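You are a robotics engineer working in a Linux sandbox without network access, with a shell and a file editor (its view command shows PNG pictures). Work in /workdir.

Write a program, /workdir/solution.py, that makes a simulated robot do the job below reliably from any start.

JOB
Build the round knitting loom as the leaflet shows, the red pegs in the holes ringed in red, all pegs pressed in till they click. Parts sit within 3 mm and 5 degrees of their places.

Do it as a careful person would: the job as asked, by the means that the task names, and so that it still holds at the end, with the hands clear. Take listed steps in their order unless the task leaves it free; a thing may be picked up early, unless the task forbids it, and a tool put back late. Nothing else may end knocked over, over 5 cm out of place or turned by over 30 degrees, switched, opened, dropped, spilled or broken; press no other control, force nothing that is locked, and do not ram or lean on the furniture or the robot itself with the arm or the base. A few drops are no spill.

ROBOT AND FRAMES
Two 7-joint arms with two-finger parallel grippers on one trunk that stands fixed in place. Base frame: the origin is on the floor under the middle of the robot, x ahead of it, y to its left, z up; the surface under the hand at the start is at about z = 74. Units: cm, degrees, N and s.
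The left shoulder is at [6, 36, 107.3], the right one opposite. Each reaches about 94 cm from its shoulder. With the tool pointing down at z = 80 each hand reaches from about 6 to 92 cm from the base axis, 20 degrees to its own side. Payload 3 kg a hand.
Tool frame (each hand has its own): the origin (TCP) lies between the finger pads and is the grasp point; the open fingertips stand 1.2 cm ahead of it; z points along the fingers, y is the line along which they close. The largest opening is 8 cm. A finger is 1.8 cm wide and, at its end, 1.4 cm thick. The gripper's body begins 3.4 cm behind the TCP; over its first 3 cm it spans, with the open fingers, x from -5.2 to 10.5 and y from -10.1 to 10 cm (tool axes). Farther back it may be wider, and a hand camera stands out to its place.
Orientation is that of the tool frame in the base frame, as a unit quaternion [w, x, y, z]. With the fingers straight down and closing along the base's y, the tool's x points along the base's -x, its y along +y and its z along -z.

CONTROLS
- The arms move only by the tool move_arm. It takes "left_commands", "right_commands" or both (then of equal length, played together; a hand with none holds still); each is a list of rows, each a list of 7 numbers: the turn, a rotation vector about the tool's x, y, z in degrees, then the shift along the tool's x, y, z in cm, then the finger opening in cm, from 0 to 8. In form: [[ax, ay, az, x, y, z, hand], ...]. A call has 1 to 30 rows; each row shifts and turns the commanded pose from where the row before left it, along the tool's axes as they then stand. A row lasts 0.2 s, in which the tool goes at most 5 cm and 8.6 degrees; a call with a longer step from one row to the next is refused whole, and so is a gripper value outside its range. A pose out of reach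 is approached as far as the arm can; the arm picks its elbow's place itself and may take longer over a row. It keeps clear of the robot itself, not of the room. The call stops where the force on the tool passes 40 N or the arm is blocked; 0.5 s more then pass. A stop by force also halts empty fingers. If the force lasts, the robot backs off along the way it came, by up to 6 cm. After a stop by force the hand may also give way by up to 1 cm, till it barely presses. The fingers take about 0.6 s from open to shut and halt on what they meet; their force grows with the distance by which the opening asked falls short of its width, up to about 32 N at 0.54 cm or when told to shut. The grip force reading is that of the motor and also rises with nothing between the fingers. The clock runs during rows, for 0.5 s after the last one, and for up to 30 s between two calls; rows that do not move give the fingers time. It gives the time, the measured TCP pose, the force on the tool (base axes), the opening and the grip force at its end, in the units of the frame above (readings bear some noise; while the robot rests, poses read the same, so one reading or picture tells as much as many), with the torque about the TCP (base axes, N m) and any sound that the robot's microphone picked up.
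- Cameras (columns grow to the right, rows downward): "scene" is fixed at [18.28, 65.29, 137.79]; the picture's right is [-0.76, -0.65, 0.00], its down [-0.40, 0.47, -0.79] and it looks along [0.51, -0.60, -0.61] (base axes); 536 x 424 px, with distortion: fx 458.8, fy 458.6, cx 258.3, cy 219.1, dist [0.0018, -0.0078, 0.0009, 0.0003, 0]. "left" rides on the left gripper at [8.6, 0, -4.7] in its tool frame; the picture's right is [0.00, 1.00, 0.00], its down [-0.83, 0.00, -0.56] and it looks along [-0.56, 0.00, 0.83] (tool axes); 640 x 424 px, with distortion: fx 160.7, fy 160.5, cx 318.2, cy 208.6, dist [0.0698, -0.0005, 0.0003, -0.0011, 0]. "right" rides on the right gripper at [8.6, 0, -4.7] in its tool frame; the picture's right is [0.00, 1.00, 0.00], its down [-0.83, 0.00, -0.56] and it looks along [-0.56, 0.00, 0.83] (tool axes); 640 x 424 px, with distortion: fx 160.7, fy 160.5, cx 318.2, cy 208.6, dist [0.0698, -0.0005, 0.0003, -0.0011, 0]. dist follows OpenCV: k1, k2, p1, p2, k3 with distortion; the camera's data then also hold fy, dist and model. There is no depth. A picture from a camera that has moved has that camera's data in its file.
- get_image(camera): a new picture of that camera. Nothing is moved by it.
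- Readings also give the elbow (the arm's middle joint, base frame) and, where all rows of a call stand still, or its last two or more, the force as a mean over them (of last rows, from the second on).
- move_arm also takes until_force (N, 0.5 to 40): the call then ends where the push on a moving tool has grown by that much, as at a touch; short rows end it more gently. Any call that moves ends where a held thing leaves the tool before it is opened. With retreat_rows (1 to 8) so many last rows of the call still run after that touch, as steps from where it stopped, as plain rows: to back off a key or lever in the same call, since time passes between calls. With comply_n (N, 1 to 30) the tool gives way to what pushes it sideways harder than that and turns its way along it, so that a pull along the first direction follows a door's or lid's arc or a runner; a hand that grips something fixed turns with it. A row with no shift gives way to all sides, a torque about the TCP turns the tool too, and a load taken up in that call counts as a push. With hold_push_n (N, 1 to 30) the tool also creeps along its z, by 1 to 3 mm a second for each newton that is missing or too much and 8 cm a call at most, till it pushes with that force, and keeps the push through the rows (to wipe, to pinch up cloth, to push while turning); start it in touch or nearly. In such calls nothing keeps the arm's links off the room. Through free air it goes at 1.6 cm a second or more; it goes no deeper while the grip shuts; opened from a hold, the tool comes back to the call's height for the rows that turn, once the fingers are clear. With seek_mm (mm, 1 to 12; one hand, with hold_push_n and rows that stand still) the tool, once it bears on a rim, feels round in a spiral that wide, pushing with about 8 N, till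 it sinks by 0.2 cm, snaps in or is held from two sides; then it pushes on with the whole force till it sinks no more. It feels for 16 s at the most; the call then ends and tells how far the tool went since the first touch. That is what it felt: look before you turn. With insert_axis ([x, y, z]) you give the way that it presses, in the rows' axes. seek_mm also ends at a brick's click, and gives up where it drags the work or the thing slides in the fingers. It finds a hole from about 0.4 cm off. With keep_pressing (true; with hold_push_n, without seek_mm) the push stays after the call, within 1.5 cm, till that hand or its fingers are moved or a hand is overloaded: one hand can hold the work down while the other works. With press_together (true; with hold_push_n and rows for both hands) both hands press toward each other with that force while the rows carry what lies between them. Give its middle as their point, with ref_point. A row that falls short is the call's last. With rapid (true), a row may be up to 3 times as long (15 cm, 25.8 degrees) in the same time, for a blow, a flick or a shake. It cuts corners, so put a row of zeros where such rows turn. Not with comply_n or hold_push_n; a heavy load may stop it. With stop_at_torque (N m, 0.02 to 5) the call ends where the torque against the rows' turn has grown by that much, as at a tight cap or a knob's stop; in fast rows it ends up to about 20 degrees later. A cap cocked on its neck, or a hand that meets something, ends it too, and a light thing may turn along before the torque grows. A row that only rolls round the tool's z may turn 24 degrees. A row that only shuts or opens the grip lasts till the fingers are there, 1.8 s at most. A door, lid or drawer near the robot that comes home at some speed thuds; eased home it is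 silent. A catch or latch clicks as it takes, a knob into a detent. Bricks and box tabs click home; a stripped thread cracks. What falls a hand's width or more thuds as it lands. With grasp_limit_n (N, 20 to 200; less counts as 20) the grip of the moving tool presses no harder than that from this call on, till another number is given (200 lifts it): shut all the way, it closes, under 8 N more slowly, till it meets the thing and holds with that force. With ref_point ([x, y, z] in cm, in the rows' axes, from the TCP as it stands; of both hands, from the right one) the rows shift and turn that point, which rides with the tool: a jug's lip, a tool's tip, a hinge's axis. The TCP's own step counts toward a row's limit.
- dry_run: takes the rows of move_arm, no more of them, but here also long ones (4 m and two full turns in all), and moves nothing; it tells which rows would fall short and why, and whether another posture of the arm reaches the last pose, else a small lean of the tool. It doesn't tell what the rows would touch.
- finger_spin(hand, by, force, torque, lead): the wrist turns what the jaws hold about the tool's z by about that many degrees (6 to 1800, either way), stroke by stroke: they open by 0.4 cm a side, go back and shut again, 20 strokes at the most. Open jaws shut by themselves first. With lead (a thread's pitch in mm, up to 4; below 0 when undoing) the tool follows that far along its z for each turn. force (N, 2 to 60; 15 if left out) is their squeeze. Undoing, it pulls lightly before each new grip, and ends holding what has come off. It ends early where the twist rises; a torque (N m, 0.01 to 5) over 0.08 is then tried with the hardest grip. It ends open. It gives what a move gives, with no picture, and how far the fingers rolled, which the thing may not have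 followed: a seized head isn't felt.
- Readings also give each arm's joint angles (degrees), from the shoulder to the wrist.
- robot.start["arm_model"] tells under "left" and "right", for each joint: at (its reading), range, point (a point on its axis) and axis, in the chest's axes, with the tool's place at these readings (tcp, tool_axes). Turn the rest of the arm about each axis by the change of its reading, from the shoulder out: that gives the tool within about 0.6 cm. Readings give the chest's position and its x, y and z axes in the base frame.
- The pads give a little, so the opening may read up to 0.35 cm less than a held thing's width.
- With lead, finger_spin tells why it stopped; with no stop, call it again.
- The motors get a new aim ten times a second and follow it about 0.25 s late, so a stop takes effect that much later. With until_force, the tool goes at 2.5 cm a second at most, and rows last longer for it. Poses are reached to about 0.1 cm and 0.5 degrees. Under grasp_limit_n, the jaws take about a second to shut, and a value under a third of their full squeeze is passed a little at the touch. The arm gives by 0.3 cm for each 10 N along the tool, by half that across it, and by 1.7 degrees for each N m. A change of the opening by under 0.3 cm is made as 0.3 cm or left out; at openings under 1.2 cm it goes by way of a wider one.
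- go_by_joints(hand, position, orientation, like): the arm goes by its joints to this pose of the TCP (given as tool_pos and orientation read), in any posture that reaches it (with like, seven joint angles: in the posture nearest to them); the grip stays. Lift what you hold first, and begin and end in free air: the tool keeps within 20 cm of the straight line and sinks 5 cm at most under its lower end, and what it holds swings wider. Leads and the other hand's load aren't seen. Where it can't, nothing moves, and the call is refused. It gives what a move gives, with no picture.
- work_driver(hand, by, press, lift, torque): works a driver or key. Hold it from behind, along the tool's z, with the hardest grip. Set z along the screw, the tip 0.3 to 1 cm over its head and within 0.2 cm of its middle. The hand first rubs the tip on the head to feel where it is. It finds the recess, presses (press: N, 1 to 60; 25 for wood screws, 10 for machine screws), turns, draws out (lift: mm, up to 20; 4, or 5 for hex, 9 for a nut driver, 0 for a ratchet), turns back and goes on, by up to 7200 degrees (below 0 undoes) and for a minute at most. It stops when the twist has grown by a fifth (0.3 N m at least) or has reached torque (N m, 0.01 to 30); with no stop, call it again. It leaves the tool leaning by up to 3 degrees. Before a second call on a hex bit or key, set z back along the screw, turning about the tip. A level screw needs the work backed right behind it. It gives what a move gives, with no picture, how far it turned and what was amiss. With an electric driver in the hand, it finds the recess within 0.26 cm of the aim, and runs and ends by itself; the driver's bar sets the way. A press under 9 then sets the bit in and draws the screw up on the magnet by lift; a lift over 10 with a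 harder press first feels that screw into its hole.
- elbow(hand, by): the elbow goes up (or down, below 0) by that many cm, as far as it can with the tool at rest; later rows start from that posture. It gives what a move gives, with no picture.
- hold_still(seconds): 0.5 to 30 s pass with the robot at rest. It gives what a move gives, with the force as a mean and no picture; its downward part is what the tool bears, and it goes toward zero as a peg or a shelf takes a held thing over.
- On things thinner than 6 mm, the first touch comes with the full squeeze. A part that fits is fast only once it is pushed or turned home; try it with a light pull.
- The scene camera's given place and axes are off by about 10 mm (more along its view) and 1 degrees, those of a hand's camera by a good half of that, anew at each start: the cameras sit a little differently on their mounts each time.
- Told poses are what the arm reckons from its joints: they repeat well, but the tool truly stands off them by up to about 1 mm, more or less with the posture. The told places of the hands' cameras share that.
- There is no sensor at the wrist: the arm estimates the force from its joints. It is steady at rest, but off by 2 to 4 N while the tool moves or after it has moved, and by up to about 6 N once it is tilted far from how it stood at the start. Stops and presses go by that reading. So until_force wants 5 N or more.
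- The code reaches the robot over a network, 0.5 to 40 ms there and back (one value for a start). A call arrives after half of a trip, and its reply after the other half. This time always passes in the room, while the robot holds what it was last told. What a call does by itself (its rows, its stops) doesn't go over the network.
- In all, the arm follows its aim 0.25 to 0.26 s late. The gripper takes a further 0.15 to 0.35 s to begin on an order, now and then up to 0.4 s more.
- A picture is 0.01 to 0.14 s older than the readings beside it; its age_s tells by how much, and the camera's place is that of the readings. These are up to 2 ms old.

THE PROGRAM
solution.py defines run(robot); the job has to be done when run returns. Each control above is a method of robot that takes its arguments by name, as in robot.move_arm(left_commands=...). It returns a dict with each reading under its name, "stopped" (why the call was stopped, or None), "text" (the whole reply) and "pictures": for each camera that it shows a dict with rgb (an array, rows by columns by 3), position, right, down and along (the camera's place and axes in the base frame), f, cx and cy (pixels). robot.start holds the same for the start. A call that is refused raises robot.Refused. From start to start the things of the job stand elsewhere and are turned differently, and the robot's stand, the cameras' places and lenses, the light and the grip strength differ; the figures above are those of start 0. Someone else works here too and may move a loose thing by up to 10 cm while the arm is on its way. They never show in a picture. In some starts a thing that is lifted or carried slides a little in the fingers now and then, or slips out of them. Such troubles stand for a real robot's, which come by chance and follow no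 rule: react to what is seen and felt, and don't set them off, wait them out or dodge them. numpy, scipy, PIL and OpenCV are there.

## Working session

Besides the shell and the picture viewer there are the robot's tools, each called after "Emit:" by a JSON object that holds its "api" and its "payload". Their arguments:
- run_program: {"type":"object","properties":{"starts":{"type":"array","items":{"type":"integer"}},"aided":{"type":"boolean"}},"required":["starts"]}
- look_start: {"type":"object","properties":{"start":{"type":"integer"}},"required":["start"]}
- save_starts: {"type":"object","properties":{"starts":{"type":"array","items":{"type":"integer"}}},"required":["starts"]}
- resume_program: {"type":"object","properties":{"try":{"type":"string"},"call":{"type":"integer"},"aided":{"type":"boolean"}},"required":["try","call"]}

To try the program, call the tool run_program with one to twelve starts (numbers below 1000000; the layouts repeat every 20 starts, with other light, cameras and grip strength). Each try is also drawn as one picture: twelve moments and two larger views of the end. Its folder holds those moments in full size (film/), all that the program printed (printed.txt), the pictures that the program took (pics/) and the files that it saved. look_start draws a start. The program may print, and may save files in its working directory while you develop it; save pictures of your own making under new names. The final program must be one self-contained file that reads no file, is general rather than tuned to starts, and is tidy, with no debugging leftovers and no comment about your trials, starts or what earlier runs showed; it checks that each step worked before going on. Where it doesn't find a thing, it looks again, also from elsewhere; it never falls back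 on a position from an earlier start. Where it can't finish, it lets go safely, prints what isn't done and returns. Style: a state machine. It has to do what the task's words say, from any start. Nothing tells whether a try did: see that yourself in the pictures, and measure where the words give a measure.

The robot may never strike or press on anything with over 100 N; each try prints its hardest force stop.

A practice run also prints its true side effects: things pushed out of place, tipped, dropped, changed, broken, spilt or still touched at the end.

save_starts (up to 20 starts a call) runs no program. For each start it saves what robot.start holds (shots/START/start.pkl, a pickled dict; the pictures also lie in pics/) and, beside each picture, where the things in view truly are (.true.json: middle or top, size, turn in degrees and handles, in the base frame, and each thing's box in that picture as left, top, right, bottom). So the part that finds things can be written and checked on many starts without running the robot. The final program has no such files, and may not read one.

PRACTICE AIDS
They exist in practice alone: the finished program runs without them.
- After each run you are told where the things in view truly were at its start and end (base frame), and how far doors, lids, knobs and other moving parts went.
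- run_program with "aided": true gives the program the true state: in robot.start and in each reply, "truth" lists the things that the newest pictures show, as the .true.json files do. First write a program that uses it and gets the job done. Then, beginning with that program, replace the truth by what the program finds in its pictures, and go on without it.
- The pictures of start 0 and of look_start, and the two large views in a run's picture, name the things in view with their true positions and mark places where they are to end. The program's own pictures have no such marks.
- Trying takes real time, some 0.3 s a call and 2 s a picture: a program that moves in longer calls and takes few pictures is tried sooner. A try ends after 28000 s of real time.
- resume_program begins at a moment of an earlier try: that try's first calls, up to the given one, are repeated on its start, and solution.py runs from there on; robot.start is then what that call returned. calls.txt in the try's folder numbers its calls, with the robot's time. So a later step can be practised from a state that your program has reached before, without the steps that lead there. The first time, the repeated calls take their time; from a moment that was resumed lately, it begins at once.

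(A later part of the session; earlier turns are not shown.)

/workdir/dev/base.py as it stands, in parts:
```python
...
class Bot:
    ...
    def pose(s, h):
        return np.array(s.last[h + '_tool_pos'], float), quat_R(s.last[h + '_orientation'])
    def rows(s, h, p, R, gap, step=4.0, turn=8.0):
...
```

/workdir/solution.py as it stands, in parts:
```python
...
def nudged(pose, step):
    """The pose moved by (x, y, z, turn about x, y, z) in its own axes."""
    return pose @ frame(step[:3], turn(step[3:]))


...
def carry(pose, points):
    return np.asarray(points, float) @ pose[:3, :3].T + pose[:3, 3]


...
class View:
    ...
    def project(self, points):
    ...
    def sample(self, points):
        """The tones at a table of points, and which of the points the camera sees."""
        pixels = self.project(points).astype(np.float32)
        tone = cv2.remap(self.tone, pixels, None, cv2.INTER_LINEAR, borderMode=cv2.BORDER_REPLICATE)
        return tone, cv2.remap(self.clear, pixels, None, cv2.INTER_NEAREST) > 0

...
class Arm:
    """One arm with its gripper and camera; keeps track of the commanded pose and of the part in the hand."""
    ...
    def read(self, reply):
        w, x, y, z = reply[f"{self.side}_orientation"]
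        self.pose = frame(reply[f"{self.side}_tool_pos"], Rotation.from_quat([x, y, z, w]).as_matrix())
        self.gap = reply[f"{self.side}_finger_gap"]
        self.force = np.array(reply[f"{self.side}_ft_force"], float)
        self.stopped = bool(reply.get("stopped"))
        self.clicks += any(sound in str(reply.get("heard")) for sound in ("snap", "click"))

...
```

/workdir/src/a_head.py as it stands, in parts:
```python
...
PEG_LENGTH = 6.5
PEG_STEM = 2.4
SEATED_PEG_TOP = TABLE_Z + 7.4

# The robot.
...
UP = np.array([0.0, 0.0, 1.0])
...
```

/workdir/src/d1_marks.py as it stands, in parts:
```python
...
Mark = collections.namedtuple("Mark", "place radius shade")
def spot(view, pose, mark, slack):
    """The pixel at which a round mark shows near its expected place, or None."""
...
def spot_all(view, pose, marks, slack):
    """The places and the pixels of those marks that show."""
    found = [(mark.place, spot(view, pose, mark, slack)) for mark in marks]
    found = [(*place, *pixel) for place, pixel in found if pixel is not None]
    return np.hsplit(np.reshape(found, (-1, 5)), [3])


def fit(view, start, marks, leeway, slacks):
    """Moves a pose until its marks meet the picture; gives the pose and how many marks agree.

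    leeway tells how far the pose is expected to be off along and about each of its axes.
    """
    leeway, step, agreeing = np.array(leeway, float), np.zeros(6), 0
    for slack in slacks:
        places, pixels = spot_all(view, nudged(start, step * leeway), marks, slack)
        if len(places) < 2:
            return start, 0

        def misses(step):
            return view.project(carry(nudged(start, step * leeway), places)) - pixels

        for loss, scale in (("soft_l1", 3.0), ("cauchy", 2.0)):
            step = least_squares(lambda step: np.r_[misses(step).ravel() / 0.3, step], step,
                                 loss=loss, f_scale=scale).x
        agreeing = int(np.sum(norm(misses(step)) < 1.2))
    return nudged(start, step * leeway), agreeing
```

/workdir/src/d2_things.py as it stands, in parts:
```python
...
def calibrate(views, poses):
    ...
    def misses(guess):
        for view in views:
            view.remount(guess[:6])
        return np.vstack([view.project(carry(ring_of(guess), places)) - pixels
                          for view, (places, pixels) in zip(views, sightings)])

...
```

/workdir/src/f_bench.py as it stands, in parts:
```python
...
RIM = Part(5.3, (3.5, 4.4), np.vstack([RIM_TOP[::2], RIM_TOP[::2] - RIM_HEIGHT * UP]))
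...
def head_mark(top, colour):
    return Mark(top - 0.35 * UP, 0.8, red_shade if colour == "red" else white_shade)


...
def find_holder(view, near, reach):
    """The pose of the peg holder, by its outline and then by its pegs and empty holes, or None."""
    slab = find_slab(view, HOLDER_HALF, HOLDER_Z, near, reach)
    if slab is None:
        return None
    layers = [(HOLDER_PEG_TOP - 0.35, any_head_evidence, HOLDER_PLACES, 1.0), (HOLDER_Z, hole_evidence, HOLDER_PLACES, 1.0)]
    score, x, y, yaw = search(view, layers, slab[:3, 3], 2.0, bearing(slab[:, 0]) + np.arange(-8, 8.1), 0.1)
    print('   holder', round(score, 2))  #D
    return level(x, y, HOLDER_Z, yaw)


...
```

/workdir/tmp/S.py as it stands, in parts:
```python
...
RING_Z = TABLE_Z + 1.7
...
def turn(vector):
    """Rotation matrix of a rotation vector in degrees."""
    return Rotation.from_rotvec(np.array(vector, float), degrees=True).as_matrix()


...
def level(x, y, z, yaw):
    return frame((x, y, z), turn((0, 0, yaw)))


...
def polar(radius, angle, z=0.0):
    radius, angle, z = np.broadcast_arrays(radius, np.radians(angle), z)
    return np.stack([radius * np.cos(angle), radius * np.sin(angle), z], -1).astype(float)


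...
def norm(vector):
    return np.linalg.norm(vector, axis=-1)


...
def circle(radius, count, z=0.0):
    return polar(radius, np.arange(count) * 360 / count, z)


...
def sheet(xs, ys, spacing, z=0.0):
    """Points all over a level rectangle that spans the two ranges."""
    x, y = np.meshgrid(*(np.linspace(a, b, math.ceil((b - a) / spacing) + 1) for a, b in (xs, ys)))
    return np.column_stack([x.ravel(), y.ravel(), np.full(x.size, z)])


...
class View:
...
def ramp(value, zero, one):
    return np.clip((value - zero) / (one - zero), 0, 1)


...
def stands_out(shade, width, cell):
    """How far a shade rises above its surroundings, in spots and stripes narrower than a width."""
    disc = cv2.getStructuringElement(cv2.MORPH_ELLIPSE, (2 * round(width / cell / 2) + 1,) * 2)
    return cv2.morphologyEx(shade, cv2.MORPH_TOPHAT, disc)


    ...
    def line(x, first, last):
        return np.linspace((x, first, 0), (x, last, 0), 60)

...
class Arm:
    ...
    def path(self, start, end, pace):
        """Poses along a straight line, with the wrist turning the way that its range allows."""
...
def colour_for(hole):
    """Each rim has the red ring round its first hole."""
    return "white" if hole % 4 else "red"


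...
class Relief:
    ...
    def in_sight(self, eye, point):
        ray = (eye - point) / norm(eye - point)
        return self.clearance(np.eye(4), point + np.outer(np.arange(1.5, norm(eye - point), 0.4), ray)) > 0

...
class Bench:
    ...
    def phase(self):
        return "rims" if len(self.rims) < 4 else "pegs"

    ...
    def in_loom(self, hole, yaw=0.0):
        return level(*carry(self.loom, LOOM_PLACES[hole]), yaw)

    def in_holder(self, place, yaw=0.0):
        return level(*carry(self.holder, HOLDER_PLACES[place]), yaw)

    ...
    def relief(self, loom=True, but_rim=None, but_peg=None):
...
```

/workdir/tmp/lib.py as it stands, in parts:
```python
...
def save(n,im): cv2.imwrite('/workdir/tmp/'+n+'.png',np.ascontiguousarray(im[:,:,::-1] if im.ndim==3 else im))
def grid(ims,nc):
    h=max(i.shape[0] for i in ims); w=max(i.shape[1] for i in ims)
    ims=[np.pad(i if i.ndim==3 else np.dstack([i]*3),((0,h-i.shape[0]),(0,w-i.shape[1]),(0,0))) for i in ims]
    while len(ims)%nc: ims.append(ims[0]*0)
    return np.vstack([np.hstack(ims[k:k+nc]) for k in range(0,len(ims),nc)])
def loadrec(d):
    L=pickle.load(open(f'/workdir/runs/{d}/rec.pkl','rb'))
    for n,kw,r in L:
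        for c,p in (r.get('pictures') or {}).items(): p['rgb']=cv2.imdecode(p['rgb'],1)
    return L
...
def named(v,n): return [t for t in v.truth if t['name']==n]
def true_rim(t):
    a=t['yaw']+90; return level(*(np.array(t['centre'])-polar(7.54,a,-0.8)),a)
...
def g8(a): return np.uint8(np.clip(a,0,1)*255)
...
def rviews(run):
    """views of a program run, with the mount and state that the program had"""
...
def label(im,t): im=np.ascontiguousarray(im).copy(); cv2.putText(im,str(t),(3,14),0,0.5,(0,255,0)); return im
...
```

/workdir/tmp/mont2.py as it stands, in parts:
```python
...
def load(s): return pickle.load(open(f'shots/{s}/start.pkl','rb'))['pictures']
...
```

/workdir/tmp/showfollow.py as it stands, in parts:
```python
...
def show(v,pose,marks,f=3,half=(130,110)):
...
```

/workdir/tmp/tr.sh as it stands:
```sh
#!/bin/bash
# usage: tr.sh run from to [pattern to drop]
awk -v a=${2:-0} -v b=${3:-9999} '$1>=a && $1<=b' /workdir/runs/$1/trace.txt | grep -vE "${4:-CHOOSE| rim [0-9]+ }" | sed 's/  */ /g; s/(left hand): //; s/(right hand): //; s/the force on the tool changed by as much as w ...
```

```bash
cd /workdir; python - <<'E'
import re
def sub(f,a,b,n=1):
    s=open(f).read(); assert s.count(a)>=1,(f,a); open(f,'w').write(s.replace(a,b))
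sub('src/d1_marks.py','''    """The places and the pixels of those marks that show."""
    found = [(mark.place, spot(view, pose, mark, slack)) for mark in marks]
    found = [(*place, *pixel) for place, pixel in found if pixel is not None]
    return np.hsplit(np.reshape(found, (-1, 5)), [3])''','''    """The places and the pixels of those marks that show, and how vague they are beside a small hole."""
    found = [(mark, spot(view, pose, mark, slack)) for mark in marks]
    found = [(*mark.place, *pixel, max(mark.radius / 0.43, 1.0)) for mark, pixel in found if pixel is not None]
    return np.hsplit(np.reshape(found, (-1, 6)), [3, 5])''')
sub('src/d1_marks.py','places, pixels = spot_all(','places, pixels, vagueness = spot_all(')
sub('src/d1_marks.py','return view.project(carry(nudged(start, step * leeway), places)) - pixels','return (view.project(carry(nudged(start, step * leeway), places)) - pixels) / vagueness')
sub('src/d2_things.py','for view, (places, pixels) in zip(views, sightings)','for view, (places, pixels, _) in zip(views, sightings)')
sub('src/f_bench.py','Mark(top - 0.35 * UP, 0.8,','Mark(top - HEAD_DEPTH * UP, 0.8,')
sub('src/f_bench.py','HOLDER_PEG_TOP - 0.35, any_head','HOLDER_PEG_TOP - HEAD_DEPTH, any_head')
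sub('src/a_head.py','PEG_STEM = 2.4\n','PEG_STEM = 2.4\nHEAD_DEPTH = 0.28\n')
E
cat > dev/hook.py <<'E'


# ---- practice hook: lets go of the carried part on the way, to exercise the recovery states
import random
_send = Arm.send
HOOK = dict(count=collections.Counter(), rng=None)
def _dropping_send(arm, rows, **options):
    if HOOK['rng'] is None:
        HOOK['rng'] = rng = random.Random(int(arm.robot.start['pictures']['scene']['rgb'].astype(int).sum()))
        HOOK['at'] = {'rim': rng.sample(range(4), 1) if DROP_RIMS else [], 'peg': rng.sample(range(16), DROP_PEGS)}
    import inspect as _i
    callers = [f.function for f in _i.stack(0)[1:4]]
    if arm.part and callers[:2] == ['move', 'travel'] and callers[2] in ('seat_peg', 'seat_rim') and len(rows) > 4:
        kind = 'rim' if arm.part is RIM else 'peg'
        n = len(JOB.bench.rims) if kind == 'rim' else len(JOB.bench.pegs)
        if n in HOOK['at'][kind]:
            HOOK['at'][kind].remove(n)
            k = HOOK['rng'].randint(1, len(rows) - 1)
            lead = [[*map(float, row), 0.0] for row in rows[:k]]
            lead[-1][-1] = arm.gap + 1.2
            for first in range(0, len(lead), 30):
                arm.robot.move_arm(**{f"{arm.side}_commands": lead[first:first + 30]})
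            arm.read(arm.robot.move_arm(**{f"{arm.side}_commands": [[0.0] * 7]}))
            arm.stopped, arm.aim = True, arm.pose
            print('   HOOK dropped', kind, k, '/', len(rows), np.round(arm.pose[:3, 3], 1))
            return False
    return _send(arm, rows, **options)
Arm.send = _dropping_send
E
cat > dev/build.sh <<'E'
#!/bin/bash
cd /workdir
if [ "$1" = final ]; then cat src/*.py | grep -v '  #D$' > solution.py
elif [ "$1" = drop ]; then (cat src/*.py dev/rec.py; echo "DROP_RIMS, DROP_PEGS = $2, $3"; cat dev/hook.py) > solution.py
else cat src/*.py dev/rec.py > solution.py; fi
python -m py_compile solution.py && wc -l solution.py
E
cat > tmp/seq.sh <<'E'
#!/bin/bash
# state sequence of runs
for d in /workdir/runs/$1; do echo -n "$(basename $d): "; grep -E '^ *[0-9]+ [A-Z_]+$|HOOK|LOST|REFUSED|Traceback|sought|tight route' $d/trace.txt | awk '{print ($2=="rim"?"rim-"$3:$2) "@" $1}' | grep -v CHOOSE | tr '\n' ' ' | sed -E 's/(PICK_PEG@[0-9]+ SEAT_PEG@[0-9]+ )+/P* /g; s/(PICK_RIM@[0-9]+ SEAT_RIM@[0-9]+ )+/R* /g; s/^SURVEY@0 CALIBRATE@[0-9]+ (SLIDE_LOOM@[0-9]+ )+CALIBRATE@[0-9]+ FIND_RIMS@[0-9]+ /.. /; s/R\* (SLIDE_LOOM@[0-9]+ )+FIND_PEGS@[0-9]+ /R* .. /; s/INSPECT@[0-9]+ FINISH@[0-9]+/end/'; tail -1 $d/trace.txt; done
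E
chmod +x tmp/seq.sh; tmp/seq.sh '013*'; dev/build.sh drop 1 2
python - <<'E'
import pickle,glob,numpy as np
for f in sorted(glob.glob('/workdir/runs/013*/rec.pkl')):
    L=pickle.load(open(f,'rb'))
    for h in ('left','right'):
        g=[(r[h+'_finger_gap'],r[h+'_grasp_force']) for n,kw,r in L if h+'_commands' in kw and kw[h+'_commands'][-1][-1]==0]
        print(f[-20:-8],h,min(x[1] for x in g),np.median([x[1] for x in g]),end='; ')
    print()
E
```

```text
013_start65: .. R* LOST@78 FIND_RIMS@80 R* .. P* end  341 Done: the loom is built.
013_start66: .. R* PICK_RIM@37 FIND_RIMS@42 R* .. P* end  326 Done: the loom is built.
013_start72: .. R* .. P* sought@192 P* PICK_PEG@238 FIND_PEGS@240 P* FIND_LOOM@306 SEAT_PEG@308 P* end  335 Done: the loom is built.
013_start79: .. R* .. P* sought@122 P* sought@137 P* end  326 Done: the loom is built.
1759 solution.py
/013_start65 left 0.1 43.95; /013_start65 right 43.3 44.0; 
/013_start66 left 25.2 25.85; /013_start66 right 25.2 26.0; 
/013_start72 left 23.5 24.1; /013_start72 right 23.0 23.9; 
/013_start79 left 41.3 42.0; /013_start79 right 41.4 42.0; 
```

Emit:
{"api": "run_program", "payload": {"starts": [80,81,82,83], "aided": true}}

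```text
start 80: the program ran to its end; ended at 310 s after 224 calls; force stops 0; side effects: none; picture: runs/014_start80/film.png
truly, at the start (base frame, cm): loom base ring middle [66.0, 5.8, 75.4], turned -121.0 degrees; quarter rim middle [54.2, 36.6, 76.0], turned -95.0 degrees; quarter rim middle [61.2, 36.0, 76.0], turned -95.0 degrees; quarter rim middle [68.2, 35.5, 76.0], turned -95.0 degrees; quarter rim middle [82.0, 41.1, 75.7], turned 153.0 degrees; loom peg middle [60.9, -16.8, 77.9], turned -93.0 degrees; loom peg middle [65.7, -17.1, 77.9], turned -93.0 degrees; loom peg middle [70.5, -17.4, 77.9], turned -93.0 degrees; loom peg middle [75.3, -17.7, 77.9], turned -93.0 degrees; loom peg middle [75.0, -22.5, 77.9], turned -93.0 degrees; loom peg middle [60.6, -21.6, 77.9], turned -93.0 degrees; loom peg middle [65.4, -21.9, 77.9], turned -93.0 degrees; loom peg middle [70.2, -22.2, 77.9], turned -93.0 degrees; loom peg middle [69.9, -27.0, 77.9], turned -93.0 degrees; loom peg middle [74.7, -27.3, 77.9], turned -93.0 degrees; loom peg middle [60.3, -26.4, 77.9], turned -93.0 degrees
truly, at the end (base frame, cm): loom base ring middle [66.1, 5.9, 75.4], turned -121.0 degrees; quarter rim middle [79.2, -3.9, 74.8], turned -124.0 degrees; quarter rim middle [72.6, 2.0, 76.5], turned -121.0 degrees; quarter rim middle [69.9, 12.3, 76.5], turned -30.0 degrees; quarter rim middle [62.2, -0.6, 76.5], turned 150.0 degrees; loom peg middle [60.9, -16.8, 77.9], turned -93.0 degrees; loom peg middle [65.7, -17.1, 77.9], turned -93.0 degrees; loom peg middle [70.5, -17.4, 77.9], turned -93.0 degrees; loom peg middle [75.3, -17.7, 77.9], turned -93.0 degrees; loom peg middle [75.0, -22.5, 77.9], turned -93.0 degrees; loom peg middle [60.6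, -21.6, 77.9], turned -93.0 degrees; loom peg middle [65.4, -21.9, 77.9], turned -93.0 degrees; loom peg middle [70.2, -22.2, 77.9], turned -93.0 degrees; loom peg middle [69.9, -27.0, 77.9], turned -93.0 degrees; loom peg middle [74.7, -27.3, 77.9], turned -93.0 degrees; loom peg middle [60.3, -26.4, 77.9], turned -93.0 degrees
 224 Not done: 1 rims are not seated; 16 pegs are not in the loom.

start 81: the program ran to its end; ended at 354 s after 252 calls; force stops 0; side effects: none; picture: runs/014_start81/film.png
truly, at the start (base frame, cm): loom base ring middle [70.8, -6.3, 75.4], turned 178.0 degrees; quarter rim middle [55.5, 29.3, 76.0], turned -84.0 degrees; quarter rim middle [62.5, 30.0, 76.0], turned -84.0 degrees; quarter rim middle [69.4, 30.7, 76.0], turned -84.0 degrees; quarter rim middle [84.9, 34.6, 75.5], turned -18.0 degrees; loom peg middle [59.0, -24.0, 77.9], turned -86.0 degrees; loom peg middle [63.8, -23.7, 77.9], turned -86.0 degrees; loom peg middle [68.6, -23.4, 77.9], turned -86.0 degrees; loom peg middle [73.3, -23.1, 77.9], turned -86.0 degrees; loom peg middle [73.7, -27.9, 77.9], turned -86.0 degrees; loom peg middle [59.3, -28.8, 77.9], turned -86.0 degrees; loom peg middle [64.1, -28.5, 77.9], turned -86.0 degrees; loom peg middle [68.9, -28.2, 77.9], turned -86.0 degrees; loom peg middle [69.2, -33.0, 77.9], turned -86.0 degrees; loom peg middle [74.0, -32.7, 77.9], turned -86.0 degrees; loom peg middle [59.6, -33.6, 77.9], turned -86.0 degrees
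truly, at the end (base frame, cm): loom base ring middle [65.0, -1.3, 75.4], turned 178.0 degrees; quarter rim middle [65.2, 16.2, 74.8], turned 6.0 degrees; quarter rim middle [72.5, -1.6, 76.5], turned -92.0 degrees; quarter rim middle [64.7, -8.9, 76.5], turned 178.0 degrees; quarter rim middle [65.2, 6.2, 76.5], turned -2.0 degrees; loom peg middle [59.0, -24.0, 77.9], turned -86.0 degrees; loom peg middle [63.8, -23.7, 77.9], turned -86.0 degrees; loom peg middle [68.6, -23.4, 77.9], turned -86.0 degrees; loom peg middle [73.3, -23.1, 77.9], turned -86.0 degrees; loom peg middle [73.7, -27.9, 77.9], turned -86.0 degrees; loom peg middle [59.3, -28.8, 77.9], turned -86.0 degrees; loom peg middle [64.1, -28.5, 77.9], turned -86.0 degrees; loom peg middle [68.9, -28.2, 77.9], turned -86.0 degrees; loom peg middle [69.2, -33.0, 77.9], turned -86.0 degrees; loom peg middle [74.0, -32.7, 77.9], turned -86.0 degrees; loom peg middle [59.6, -33.6, 77.9], turned -86.0 degrees
 252 Not done: 1 rims are not seated; 16 pegs are not in the loom.

start 82: the program ran to its end; ended at 125 s after 70 calls; force stops 0; side effects: none; picture: runs/014_start82/film.png
truly, at the start (base frame, cm): loom base ring middle [61.5, -2.0, 75.4], turned -5.0 degrees; quarter rim middle [55.0, 26.5, 76.0], turned -90.0 degrees; quarter rim middle [62.0, 26.5, 76.0], turned -90.0 degrees; quarter rim middle [69.0, 26.5, 76.0], turned -90.0 degrees; quarter rim middle [81.0, 32.9, 75.9], turned -10.0 degrees; loom peg middle [58.8, -21.8, 77.9], turned -89.0 degrees; loom peg middle [63.6, -21.7, 77.9], turned -89.0 degrees; loom peg middle [68.4, -21.6, 77.9], turned -89.0 degrees; loom peg middle [73.2, -21.5, 77.9], turned -89.0 degrees; loom peg middle [73.3, -26.3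, 77.9], turned -89.0 degrees; loom peg middle [58.9, -26.6, 77.9], turned -89.0 degrees; loom peg middle [63.7, -26.5, 77.9], turned -89.0 degrees; loom peg middle [68.5, -26.4, 77.9], turned -89.0 degrees; loom peg middle [68.6, -31.2, 77.9], turned -89.0 degrees; loom peg middle [73.4, -31.1, 77.9], turned -89.0 degrees; loom peg middle [59.0, -31.4, 77.9], turned -89.0 degrees
truly, at the end (base frame, cm): loom base ring middle [61.8, -0.5, 75.4], turned -5.0 degrees; quarter rim middle [65.7, 27.5, 76.0], turned -92.0 degrees; quarter rim middle [69.3, -1.2, 76.5], turned -95.0 degrees; quarter rim middle [65.3, 12.3, 76.4], turned 57.0 degrees; quarter rim middle [81.0, 32.9, 75.8], turned -10.0 degrees; loom peg middle [58.8, -21.8, 77.9], turned -89.0 degrees; loom peg middle [63.6, -21.7, 77.9], turned -89.0 degrees; loom peg middle [68.4, -21.6, 77.9], turned -89.0 degrees; loom peg middle [73.2, -21.5, 77.9], turned -89.0 degrees; loom peg middle [73.3, -26.3, 77.9], turned -89.0 degrees; loom peg middle [58.9, -26.6, 77.9], turned -89.0 degrees; loom peg middle [63.7, -26.5, 77.9], turned -89.0 degrees; loom peg middle [68.5, -26.4, 77.9], turned -89.0 degrees; loom peg middle [68.6, -31.2, 77.9], turned -89.0 degrees; loom peg middle [73.4, -31.1, 77.9], turned -89.0 degrees; loom peg middle [59.0, -31.4, 77.9], turned -89.0 degrees
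  70 Not done: 3 rims are not seated; 16 pegs are not in the loom.

start 83: the program ran to its end; ended at 844 s after 508 calls; force stops 0; side effects: none; picture: runs/014_start83/film.png
truly, at the start (base frame, cm): loom base ring middle [77.9, 2.4, 75.4], turned -12.0 degrees; quarter rim middle [65.7, 33.4, 76.0], turned -96.0 degrees; quarter rim middle [72.7, 32.7, 76.0], turned -96.0 degrees; quarter rim middle [79.7, 32.0, 76.0], turned -96.0 degrees; quarter rim middle [87.8, 33.7, 76.0], turned -90.0 degrees; loom peg middle [70.3, -15.8, 77.9], turned -89.0 degrees; loom peg middle [75.1, -15.7, 77.9], turned -89.0 degrees; loom peg middle [79.9, -15.6, 77.9], turned -89.0 degrees; loom peg middle [84.7, -15.5, 77.9], turned -89.0 degrees; loom peg middle [84.8, -20.3, 77.9], turned -89.0 degrees; loom peg middle [70.4, -20.6, 77.9], turned -89.0 degrees; loom peg middle [75.2, -20.5, 77.9], turned -89.0 degrees; loom peg middle [80.0, -20.4, 77.9], turned -89.0 degrees; loom peg middle [80.1, -25.2, 77.9], turned -89.0 degrees; loom peg middle [84.9, -25.1, 77.9], turned -89.0 degrees; loom peg middle [70.5, -25.4, 77.9], turned -89.0 degrees
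truly, at the end (base frame, cm): loom base ring middle [64.0, 3.4, 75.4], turned -17.0 degrees; quarter rim middle [66.2, 10.6, 76.5], turned -17.0 degrees; quarter rim middle [71.3, 1.2, 76.5], turned -107.0 degrees; quarter rim middle [61.9, -3.9, 76.5], turned 163.0 degrees; quarter rim middle [56.8, 5.6, 76.5], turned 73.0 degrees; loom peg middle [69.4, -3.2, 78.2], turned -84.0 degrees; loom peg middle [62.8, 7.3, 76.3], turned -144.0 degrees; loom peg middle [55.6, 4.2, 78.2], turned 90.0 degrees; loom peg middle [63.2, -5.1, 78.2], turned -69.0 degrees; loom peg middle [57.5, -2.0, 78.2], turned -71.0 degrees; loom peg middle [72.2, 5.8, 78.2], turned 147.0 degrees; loom peg middle [64.9, 11.8, 78.2], turned -31.0 degrees; loom peg middle [56.6, 7.4, 78.2], turned -48.0 degrees; loom peg middle [58.7, 9.9, 78.2], turned -63.0 degrees; loom peg middle [60.0, -4.1, 78.1], turned -69.0 degrees; loom peg middle [72.5, 2.5, 78.2], turned -29.0 degrees
 508 Not done: 1 pegs are not in the loom.
```

```bash
cd /workdir; tmp/seq.sh '014*'; for r in 80 81 82; do echo == $r; n=$(grep HOOK runs/014_start$r/trace.txt | head -1 | awk '{print $1}'); tmp/tr.sh 014_start$r $n $((n+32)) 'CHOOSE' | head -42; done
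```

```text
014_start80: .. R* HOOK@30 LOST@31 FIND_RIMS@33 R* PICK_RIM@95 FIND_RIMS@95 FIND_RIMS@111 FIND_RIMS@127 FIND_RIMS@143 FIND_RIMS@159 FIND_RIMS@175 FIND_RIMS@191 FIND_RIMS@207 GIVE_UP@223 FINISH@223  224 Not done: 1 rims are not seated; 16 pegs are not in the loom.
014_start81: .. R* HOOK@55 LOST@56 FIND_RIMS@58 R* PICK_RIM@107 FIND_RIMS@114 FIND_RIMS@130 PICK_RIM@146 FIND_RIMS@153 FIND_RIMS@169 FIND_RIMS@185 FIND_RIMS@201 FIND_RIMS@217 FIND_RIMS@233 PICK_RIM@249 GIVE_UP@251 FINISH@251  252 Not done: 1 rims are not seated; 16 pegs are not in the loom.
014_start82: .. R* HOOK@55 LOST@56 R* LAY_RIM@65 GIVE_UP@65 FINISH@69   70 Not done: 3 rims are not seated; 16 pegs are not in the loom.
014_start83: .. R* HOOK@56 LOST@57 FIND_RIMS@59 R* PICK_RIM@95 LAY_RIM@101 R* .. P* HOOK@147 LOST@148 FIND_PEGS@150 P* sought@247 P* HOOK@273 LOST@274 FIND_PEGS@276 FIND_STRAY@282 PICK_STRAY@288 FIND_STRAY@288 PICK_STRAY@294 P* FIND_STRAY@309 PICK_STRAY@315 STOW_PEG@321 LOST@321 FIND_PEGS@323 FIND_STRAY@329 PICK_STRAY@335 P* FIND_STRAY@349 PICK_STRAY@355 FIND_STRAY@355 PICK_STRAY@361 P* FIND_STRAY@377 PICK_STRAY@383 FIND_STRAY@383 PICK_STRAY@389 P* FIND_STRAY@405 PICK_STRAY@411 FIND_STRAY@411 PICK_STRAY@417 P* FIND_STRAY@433 PICK_STRAY@439 FIND_STRAY@439 PICK_STRAY@445 P* FIND_STRAY@459 PICK_STRAY@465 FIND_STRAY@465 PICK_STRAY@471 FIND_STRAY@471 PICK_STRAY@477 FIND_STRAY@477 PICK_STRAY@483 FIND_STRAY@483 PICK_STRAY@489 FIND_STRAY@489 PICK_STRAY@495 FIND_STRAY@495 PICK_STRAY@501 FIND_STRAY@501 PICK_STRAY@507 GIVE_UP@507 FINISH@507  508 Not done: 1 pegs are not in the loom.
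== 80
 30 HOOK dropped rim 11 / 12 [73.5 1. 86.1]
 30 travel missed [73.5 1.1 86.2] [73.5 1. 86.1]
 31 LOST
 33 FIND_RIMS
 35 rim 397 [67.6 30.9] 0.91 6
 35 rim 385 [60.5 31.4] 0.93 6
 37 rim 394 [67.2 30.8] 0.94 6
 37 rim 427 [78.2 44.1] 0.89 6
 39 rim 179 [74.2 11.2] 0.45 0
 39 rim 415 [67.4 31.3] 0.9 6
 39 rim 424 [60.2 31.8] 0.92 6
 41 rim 371 [78.6 43.5] 0.86 6
 43 rim 388 [67.8 30.9] 0.36 3
 43 rim 387 [60.7 31.5] 0.82 5
 43 rim 250 [65.6 32.6] 0.32 2
 45 rim 124 [72.1 -1.7] 0.38 2
 45 rim 192 [75.5 4.5] 0.43 2
 45 rim 193 [73.8 11.4] 0.42 2
 45 rim 114 [60.2 13.7] 0.34 0
 47 rim 229 [72.3 -1.2] 0.53 2
 47 rim 130 [75.4 4.9] 0.46 2
 47 rim 255 [56.6 7.6] 0.4 6
 47 PICK_RIM
 47 plan rim 1.0
 49 rim at 6 [62.05 35.95 76.69] [-0.01 -0.02 1. ] -4 grip 1.0 [-0. 0. 0.] [-8. 0. 0.]
 52 gripped 3.88 [-0.8 -0.3 -0.7] [0.04 0.01 0.04]
 53 held rim 5 [-0.04, -0.02, 0.01, 0.08, -0.58, 0.91]
 54 SEAT_RIM
 56 held rim 6 [0.06, -0.09, 0.09, -0.84, -0.22, -0.04]
 56 follow 9 / 9 [65.94 5.74 75.71] 59.5
 58 held rim 6 [0.0, -0.02, 0.01, -0.17, 0.27, 0.12]
 58 follow 8 / 10 [65.92 5.74 75.72] 59.6
 59 rim height 0.08 [-3. 0.9 4.7] [0.02 0.02]
== 81
 55 HOOK dropped rim 10 / 12 [64.7 9.5 86. ]
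 55 travel missed [65.5 7.6 86.6] [64.7 9.5 86. ]
 56 LOST
 58 FIND_RIMS
 60 rim 454 [74.8 28.5] 0.37 3
 62 rim 110 [88.6 16. ] 0.32 0
 62 rim 425 [74.5 28.6] 0.95 6
 62 rim 384 [88.7 32.7] 0.89 6
 64 rim 219 [69.9 19.4] 0.38 0
 64 rim 427 [74.7 28.9] 0.92 6
 66 rim 441 [74.6 28.2] 0.94 6
 68 rim 118 [67.3 19.9] 0.25 0
 72 rim 470 [72.6 -6.2] 0.95 6
 74 rim 161 [61.7 -5.5] 0.45 0
 74 rim 110 [57.6 3.5] 0.62 6
 74 rim 200 [62.1 6. ] 0.38 0
 74 PICK_RIM
 74 plan rim 2.1
 76 rim at 6 [85.22 35.4 76.2 ] [0.11 0.01 0.99] 72 grip 1.0 [-0. 0. 0.] [-8. 0. 0.]
 79 gripped 3.89 [-0.9 0.1 0.1] [-0.04 0.04 -0. ]
 80 held rim 6 [-0.01, -0.08, 0.08, 0.0, 0.91, 0.5]
 81 SEAT_RIM
 83 held rim 6 [0.01, 0.0, -0.0, 0.09, 0.06, -0.01]
 83 follow 11 / 12 [65. -1.39 75.67] -2.8
 85 held rim 6 [0.0, 0.01, -0.02, 0.2, 0.09, -0.04]
 85 follow 6 / 10 [65. -1.44 75.68] -2.7
 86 rim height 0.04 [-2.7 1. 6.5] [-0.02 -0.06]
== 82
 55 HOOK dropped rim 27 / 36 [64.6 12.8 84.8]
 55 travel missed [63.1 8.8 86.2] [64.6 12.8 84.8]
 56 LOST
 58 PICK_RIM
 58 plan rim 1.2
 60 rim at 6 [56.05 26.46 76.78] [-0. -0.01 1. ] -3 grip 1.0 [-0.2 -1.5 -0.1] [ 0. -0. 0.]
 63 gripped 3.81 [-0.8 1.1 0.9] [0.05 0.08 0.01]
 64 held rim 5 [0.0, -0.34, 0.16, -0.74, -0.81, -2.72]
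 65 SEAT_RIM
 65 LAY_RIM
 65 GIVE_UP
 67 stopped left row 19 the force on the tool changed by as much as [66.43 25.95 76.63] [-2.6 1.7 1.8] 3.81
 69 FINISH
 70 Not done: 3 rims are not seated; 16 pegs are not in the loom.
```

```bash
cd /workdir; tmp/tr.sh 014_start80 92 128 CHOOSE | awk '!($2=="rim" && $NF<5)' | head -40; echo; tmp/tr.sh 014_start81 105 156 CHOOSE | awk '!($2=="rim" && $NF<5 && $3+0>0)'| head -50; python - <<'E'
import sys; sys.path.insert(0,'tmp')
from lib import *
ims=[]
for run,c in (('014_start80',107),('014_start81',109),('014_start82',60),('014_start82',64)):
    V=rviews(run); k=min(V,key=lambda i:abs(i-c)); ims.append(label(V[k].rgb,f'{run} {k}'))
save('o',grid(ims,2))
E
```

```text
 95 follow 22 / 22 [66. 5.91 75.66] 59.8
 95 PICK_RIM
 95 plan rim inf
 95 FIND_RIMS
 101 rim 429 [58.5 1.1] 0.93 6
 101 rim 234 [74.8 9.5] 0.85 5
 107 rim 448 [70.2 -2.2] 0.92 6
 107 rim 393 [58.2 1.9] 0.92 6
 107 rim 440 [74.3 9.8] 0.92 6
 109 rim 417 [70.2 -1.6] 0.92 6
 109 rim 383 [58.2 2.5] 0.85 5
 111 rim 423 [58.9 1.1] 0.92 6
 111 FIND_RIMS
 117 rim 411 [58.5 1.3] 0.93 6
 117 rim 413 [74.6 9.3] 0.92 6
 123 rim 405 [70.2 -2.1] 0.92 6
 123 rim 381 [58.2 2. ] 0.89 6
 123 rim 467 [74.3 9.9] 0.91 6
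 125 rim 441 [70.2 -1.4] 0.91 6
 125 rim 412 [74.3 10.7] 0.92 6
 127 rim 411 [58.9 1.3] 0.93 6
 127 FIND_RIMS

 107 follow 20 / 22 [65.05 -1.43 75.67] -2.6
 107 rim seated 6 [ 0.01 0.01 -0.05] 0.07
 107 PICK_RIM
 107 plan rim 6.5
 109 rim at 6 [56.61 -0.82 75.89] [-0.03 -0.02 1. ] 177 grip 6.5 [-0.5 -2.9 0.2] [10. 4. -0.]
 112 gripped 5.02 [-0.3 0.5 -0.4] [-0.02 -0.02 -0.01]
 114 FIND_RIMS
 126 rim 455 [60. -8.8] 0.92 6
 128 rim 446 [60.3 -8.3] 0.89 6
 130 FIND_RIMS
 142 rim 441 [60. -8.6] 0.85 5
 144 rim 475 [72.7 -5.9] 0.92 6
 146 rim 273 [59.1 3.6] 0.5 6
 146 PICK_RIM
 146 plan rim 4.7
 148 rim at 5 [56.49 -0.93 75.82] [-0.03 -0.01 1. ] 178 grip 4.7 [-0. 0. 0.5] [ 0. 7. -0.]
 151 gripped 5.0 [-2.5 1. 1.5] [-0.03 -0. -0.01]
 153 FIND_RIMS
```

View /workdir/tmp/o.png

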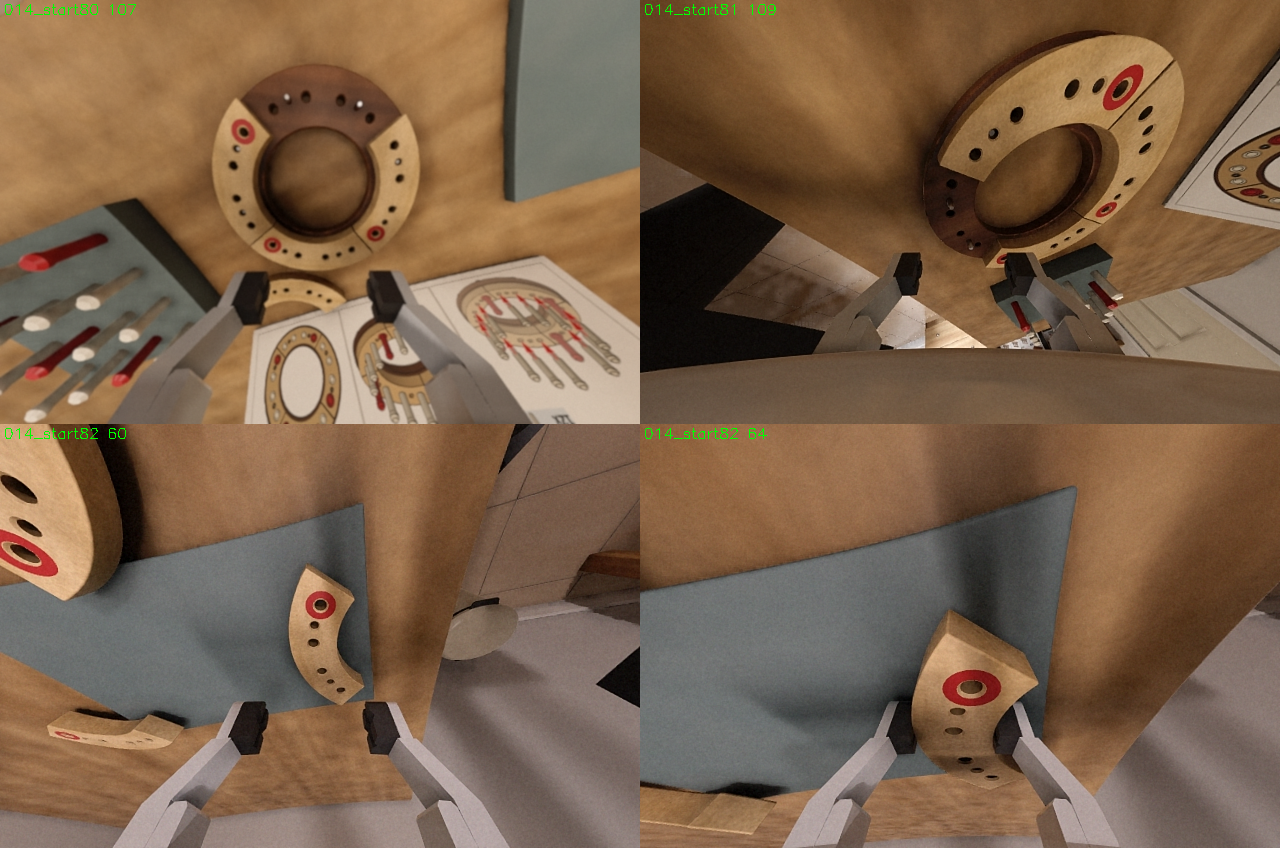

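```bash
cd /workdir; tmp/tr.sh 014_start83 147 156 | head -12;  tmp/tr.sh 014_start83 273 335 'CHOOSE|follow|held peg|pressed|entered|gripped|plan peg'; python - <<'E'
import sys; sys.path.insert(0,'tmp')
from lib import *
L=loadrec('014_start81'); print([t for t in L[-2][2]['truth'] if t['name']=='quarter rim' and t['centre'][2]<75])
L=loadrec('014_start83')
for i in (286,321,323,331): print(i,[(t['centre'],t['yaw'],t['tilt']) for t in L[i][2]['truth'] if t['name']=='loom peg' and t['tilt']>5])
V=rviews('014_start83'); ims=[]
for c in (284,286,288,317):
    k=min(V,key=lambda i:abs(i-c)); ims.append(label(V[k].rgb,f'{k}'))
save('o',grid(ims,2))
E
```

```text
 147 HOOK dropped peg 3 / 17 [ 75.3 -30.1 88.2]
 147 travel missed [69.8 9.7 86.9] [ 75.3 -30.1 88.2]
 148 LOST
 150 FIND_PEGS
 152 slab 0.89
 152 holder 0.82
 152 pegs www-rwwwwrwwwwrw
 152 PICK_PEG
 152 plan peg red 4 0 30
 154 follow 9 / 11 [ 77.49 -22.92 77.09] 1.7
 273 HOOK dropped peg 8 / 11 [64.3 5. 86.7]
 273 travel missed [60.7 11.9 86.9] [64.3 5. 86.7]
 274 LOST
 276 FIND_PEGS
 278 slab 0.93
 278 holder 0.93
 282 pegs --------w-wwww-w
 282 FIND_STRAY
 284 lying white 74.7 0.84 71.9 -1.2 234
 284 lying white 76.4 0.84 71.6 -1.8 234
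 284 lying white 77.8 0.9 62.5 6.6 114
 288 stray [np.float64(0.36), np.float64(0.34), np.float64(0.4)] [62.16 7.9 77.12] [-0.47 0.84 0.27]
 288 PICK_STRAY
 288 FIND_STRAY
 290 lying white 74.7 0.86 55.9 -2.4 324
 290 lying white 76.4 0.85 56.8 -3.2 324
 290 lying white 77.8 0.93 62.6 6.4 114
 294 stray [np.float64(0.32), np.float64(0.32), np.float64(0.43)] [61.93 7.53 78.77] [-0.36 0.89 -0.29]
 294 PICK_STRAY
 294 PICK_PEG
 300 SEAT_PEG
 309 FIND_STRAY
 311 lying white 74.7 0.84 71.9 -1.2 234
 311 lying white 76.4 0.83 71.5 -1.8 234
 311 lying white 77.8 0.88 62.3 6.6 114
 315 stray [np.float64(0.35), np.float64(0.44), np.float64(0.38)] [71.06 -0.82 77.98] [-0.73 -0.68 -0.06]
 315 PICK_STRAY
 315 plan stray right 70 0 2.2 1.1
 317 stray again 0.55 [70.96 -0.73 77.93]
 321 stopped right row 3 the held thing left the tool; the commanded [70.16 -1.47 80.77] [-1.4 -2. -3.3] 0.0
 321 STOW_PEG
 321 stow (2, 180)
 321 LOST
 323 FIND_PEGS
 325 slab 0.96
 325 holder 0.94
 329 pegs ----------wwww-w
 329 FIND_STRAY
 331 lying white 74.7 0.83 71.4 -2.2 228
 331 lying white 76.4 0.9 62.9 6.5 114
 331 lying white 77.8 0.9 63.2 5.4 114
 335 stray [np.float64(0.38), np.float64(0.44), np.float64(0.43)] [62.57 7.19 76.91] [-0.45 0.84 0.29]
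 335 PICK_STRAY
 335 PICK_PEG
[{'name': 'quarter rim', 'centre': [65.2, 16.2, 74.8], 'size': [14.6, 5.7, 1.6], 'yaw': 6.0, 'tilt': 180, 'foot_top_z': [74.0, 75.6]}]
286 [([62.2, 8.2, 76.3], -143.0, 51)]
321 [([69.2, -2.7, 79.7], -80.0, 6), ([62.5, 7.8, 76.4], -146.0, 47)]
323 [([62.7, 7.3, 76.3], -144.0, 51)]
331 [([62.7, 7.3, 76.3], -144.0, 51)]
```

View /workdir/tmp/o.png

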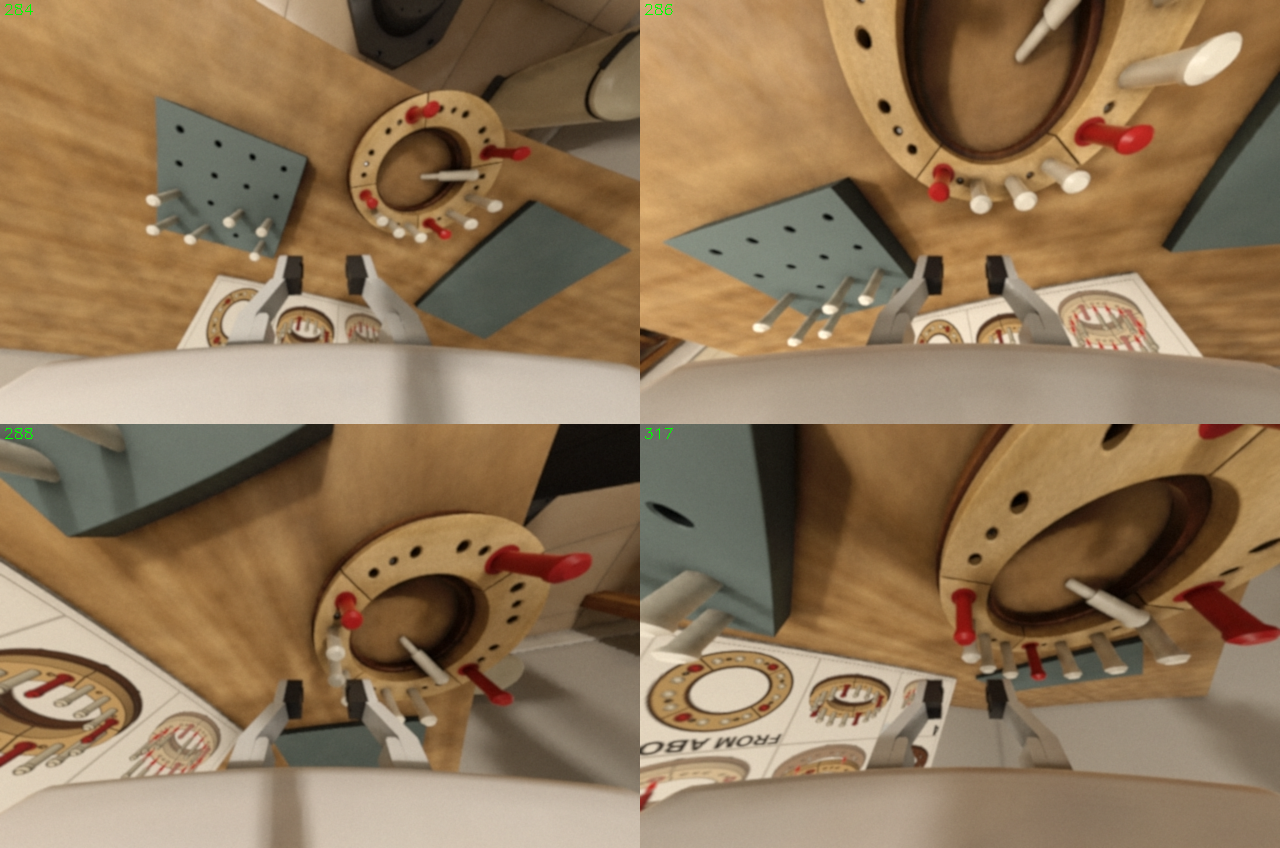

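```bash
cd /workdir; python - <<'E'
import sys; sys.path.insert(0,'tmp')
from lib import *
ims=[]
def ev(t,colour):
    t=cv2.blur(t,(2,2))
    if colour=='red': return ramp(stands_out(t[...,0].copy(),30,1),0.12,0.3)*ramp(t[...,0],0.2,0.35)
    return ramp(stands_out(t[...,2]-t[...,1],30,1),0.15,0.35)*ramp(t[...,1],-0.05,-0.15)
for run,c in (('014_start83',284),('014_start83',288),('013_start65',112),('013_start72',242)):
    V=rviews(run); v=V[min(V,key=lambda i:abs(i-c))]
    s=np.s_[30:330,100:560]
    ims+=[v.rgb[s],np.dstack([g8(ev(v.tone,'red')),g8(ev(v.tone,'white')),g8(ev(v.tone,'white'))])[s]]
save('o',grid(ims,4))
S.print=lambda *a,**k:None
for run in ('014_start80','014_start81','013_start65','013_start72','013_start66'):
    V=rviews(run); a=[]
    for i,v in V.items():
        if v.side=='left' and 17<i<50 and not v.st['load']:
            for t in named(v,'quarter rim'):
                if t['tilt']<2:
                    tone,seen=v.sample(carry(true_rim(t),polar(np.array([[7.2],[9.8]]),np.linspace(-20,40,8))-(8.5,0,0)))
                    if seen.all(): a.append(np.median(tone.reshape(-1,3),0))
    b=[]
    for i,v in V.items():
        if v.side=='left' and i<10 and i>3:
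            t=named(v,'loom base ring')[0]
            for y in range(0,360,45):
                tone,seen=v.sample(carry(level(*t['centre'][:2],RING_Z,y),polar(np.array([[7.2],[9.8]]),np.linspace(-20,40,8))))
                if seen.all(): b.append(np.median(tone.reshape(-1,3),0))
    print(run,'rim',np.min(a,0),np.max(a,0),'ring',np.min(b,0),np.max(b,0))
E
```

```text
014_start80 rim [-0.34 -0.37 -0.92] [-0.06 -0.06 -0.12] ring [ 0.07 -0.15 -1.17] [ 0.29  0.12 -0.44]
014_start81 rim [-0.42 -0.49 -0.75] [0.04 0.01 0.06] ring [ 0.06 -0.26 -0.85] [ 0.25 -0.01 -0.06]
013_start65 rim [-0.4  -0.43 -1.11] [0.13 0.04 0.19] ring [ 0.08 -0.16 -0.74] [ 0.2   0.05 -0.35]
013_start72 rim [-0.36 -0.42 -0.83] [0.09 0.12 0.13] ring [ 0.09 -0.18 -1.42] [ 0.27  0.07 -0.47]
013_start66 rim [-0.36 -0.4  -0.88] [ 0.08  0.04 -0.04] ring [ 0.06 -0.16 -1.02] [ 0.21  0.07 -0.46]
```

View /workdir/tmp/o.png

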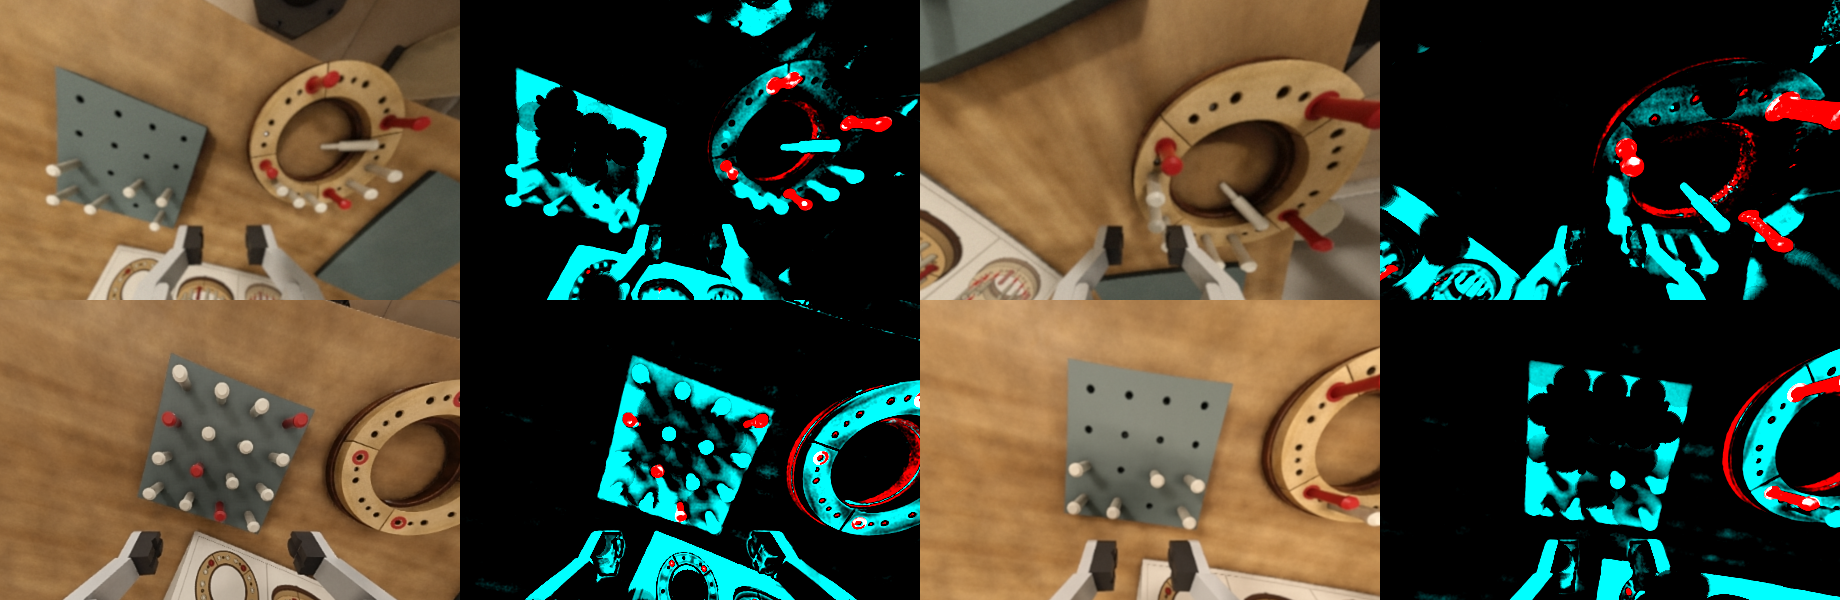

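```bash
cd /workdir; cat > tmp/tones.py <<'E'
import sys; sys.path.insert(0,'/workdir/tmp')
from lib import *
S.print=lambda *a,**k:None
runs=['013_start65','013_start66','013_start72','013_start79','014_start83']
D={}
for run in runs:
    V=rviews(run); d=collections.defaultdict(list)
    for i,v in V.items():
        b=v.bench
        if b.phase()!='pegs' or v.side!='right' or v.st['load'] or None in b.stock.values(): continue
        R=b.relief()
        def add(k,pts):
            pts=np.array([p for p in pts if R.in_sight(v.eye,p) and norm((p-v.eye)[:2])<1.3*(v.eye-p)[2]])
            if len(pts): t,s=v.sample(pts[None]); d[k].append(t[s])
        for p,c in b.stock.items():
            top=b.in_holder(p)[:3,3]; add(c,[top]); w=(v.eye-top)*(1,1,0)
            if norm(w)>0.6*(v.eye-top)[2]: add(c+'side',[top-2.5*UP+0.62*w/norm(w)])
        for h in b.pegs: add(colour_for(h),[b.in_loom(h)[:3,3]])
        add('slate',carry(b.holder,sheet((-4.8,4.8),(-4.8,4.8),4.9)))
        add('rim',carry(b.loom,circle(9.8,12,1.6)@turn((0,0,7))))
        add('table',carry(b.loom,circle(13,8,-1.7)))
    D[run]={k:np.vstack(a) for k,a in d.items()}
col=dict(white=(0,0,0),whiteside=(150,150,150),red=(255,0,0),redside=(255,150,150),slate=(0,160,200),rim=(230,190,0),table=(0,170,0))
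ims=[]
for ax in ((0,1),(0,2)):
  for run in runs:
    im=np.full((380,380,3),255,np.uint8)
    for g in np.arange(-1,1.01,0.2):
        cv2.line(im,(int(190+g*300),0),(int(190+g*300),380),(200,200,200) if abs(g)>.01 else (90,90,90)); s=300 if ax[1]==1 else 150
        cv2.line(im,(0,int(190-g*s)),(380,int(190-g*s)),(200,200,200) if abs(g)>.01 else (90,90,90))
    for k,a in D[run].items():
        for t in a: cv2.circle(im,(int(190+min(t[ax[0]],0.6)*300),int(190-t[ax[1]]*s)),1,col[k],-1)
    ims.append(im)
save('o',grid(ims,5))
E
python tmp/tones.py
```

```text
(no output)
```

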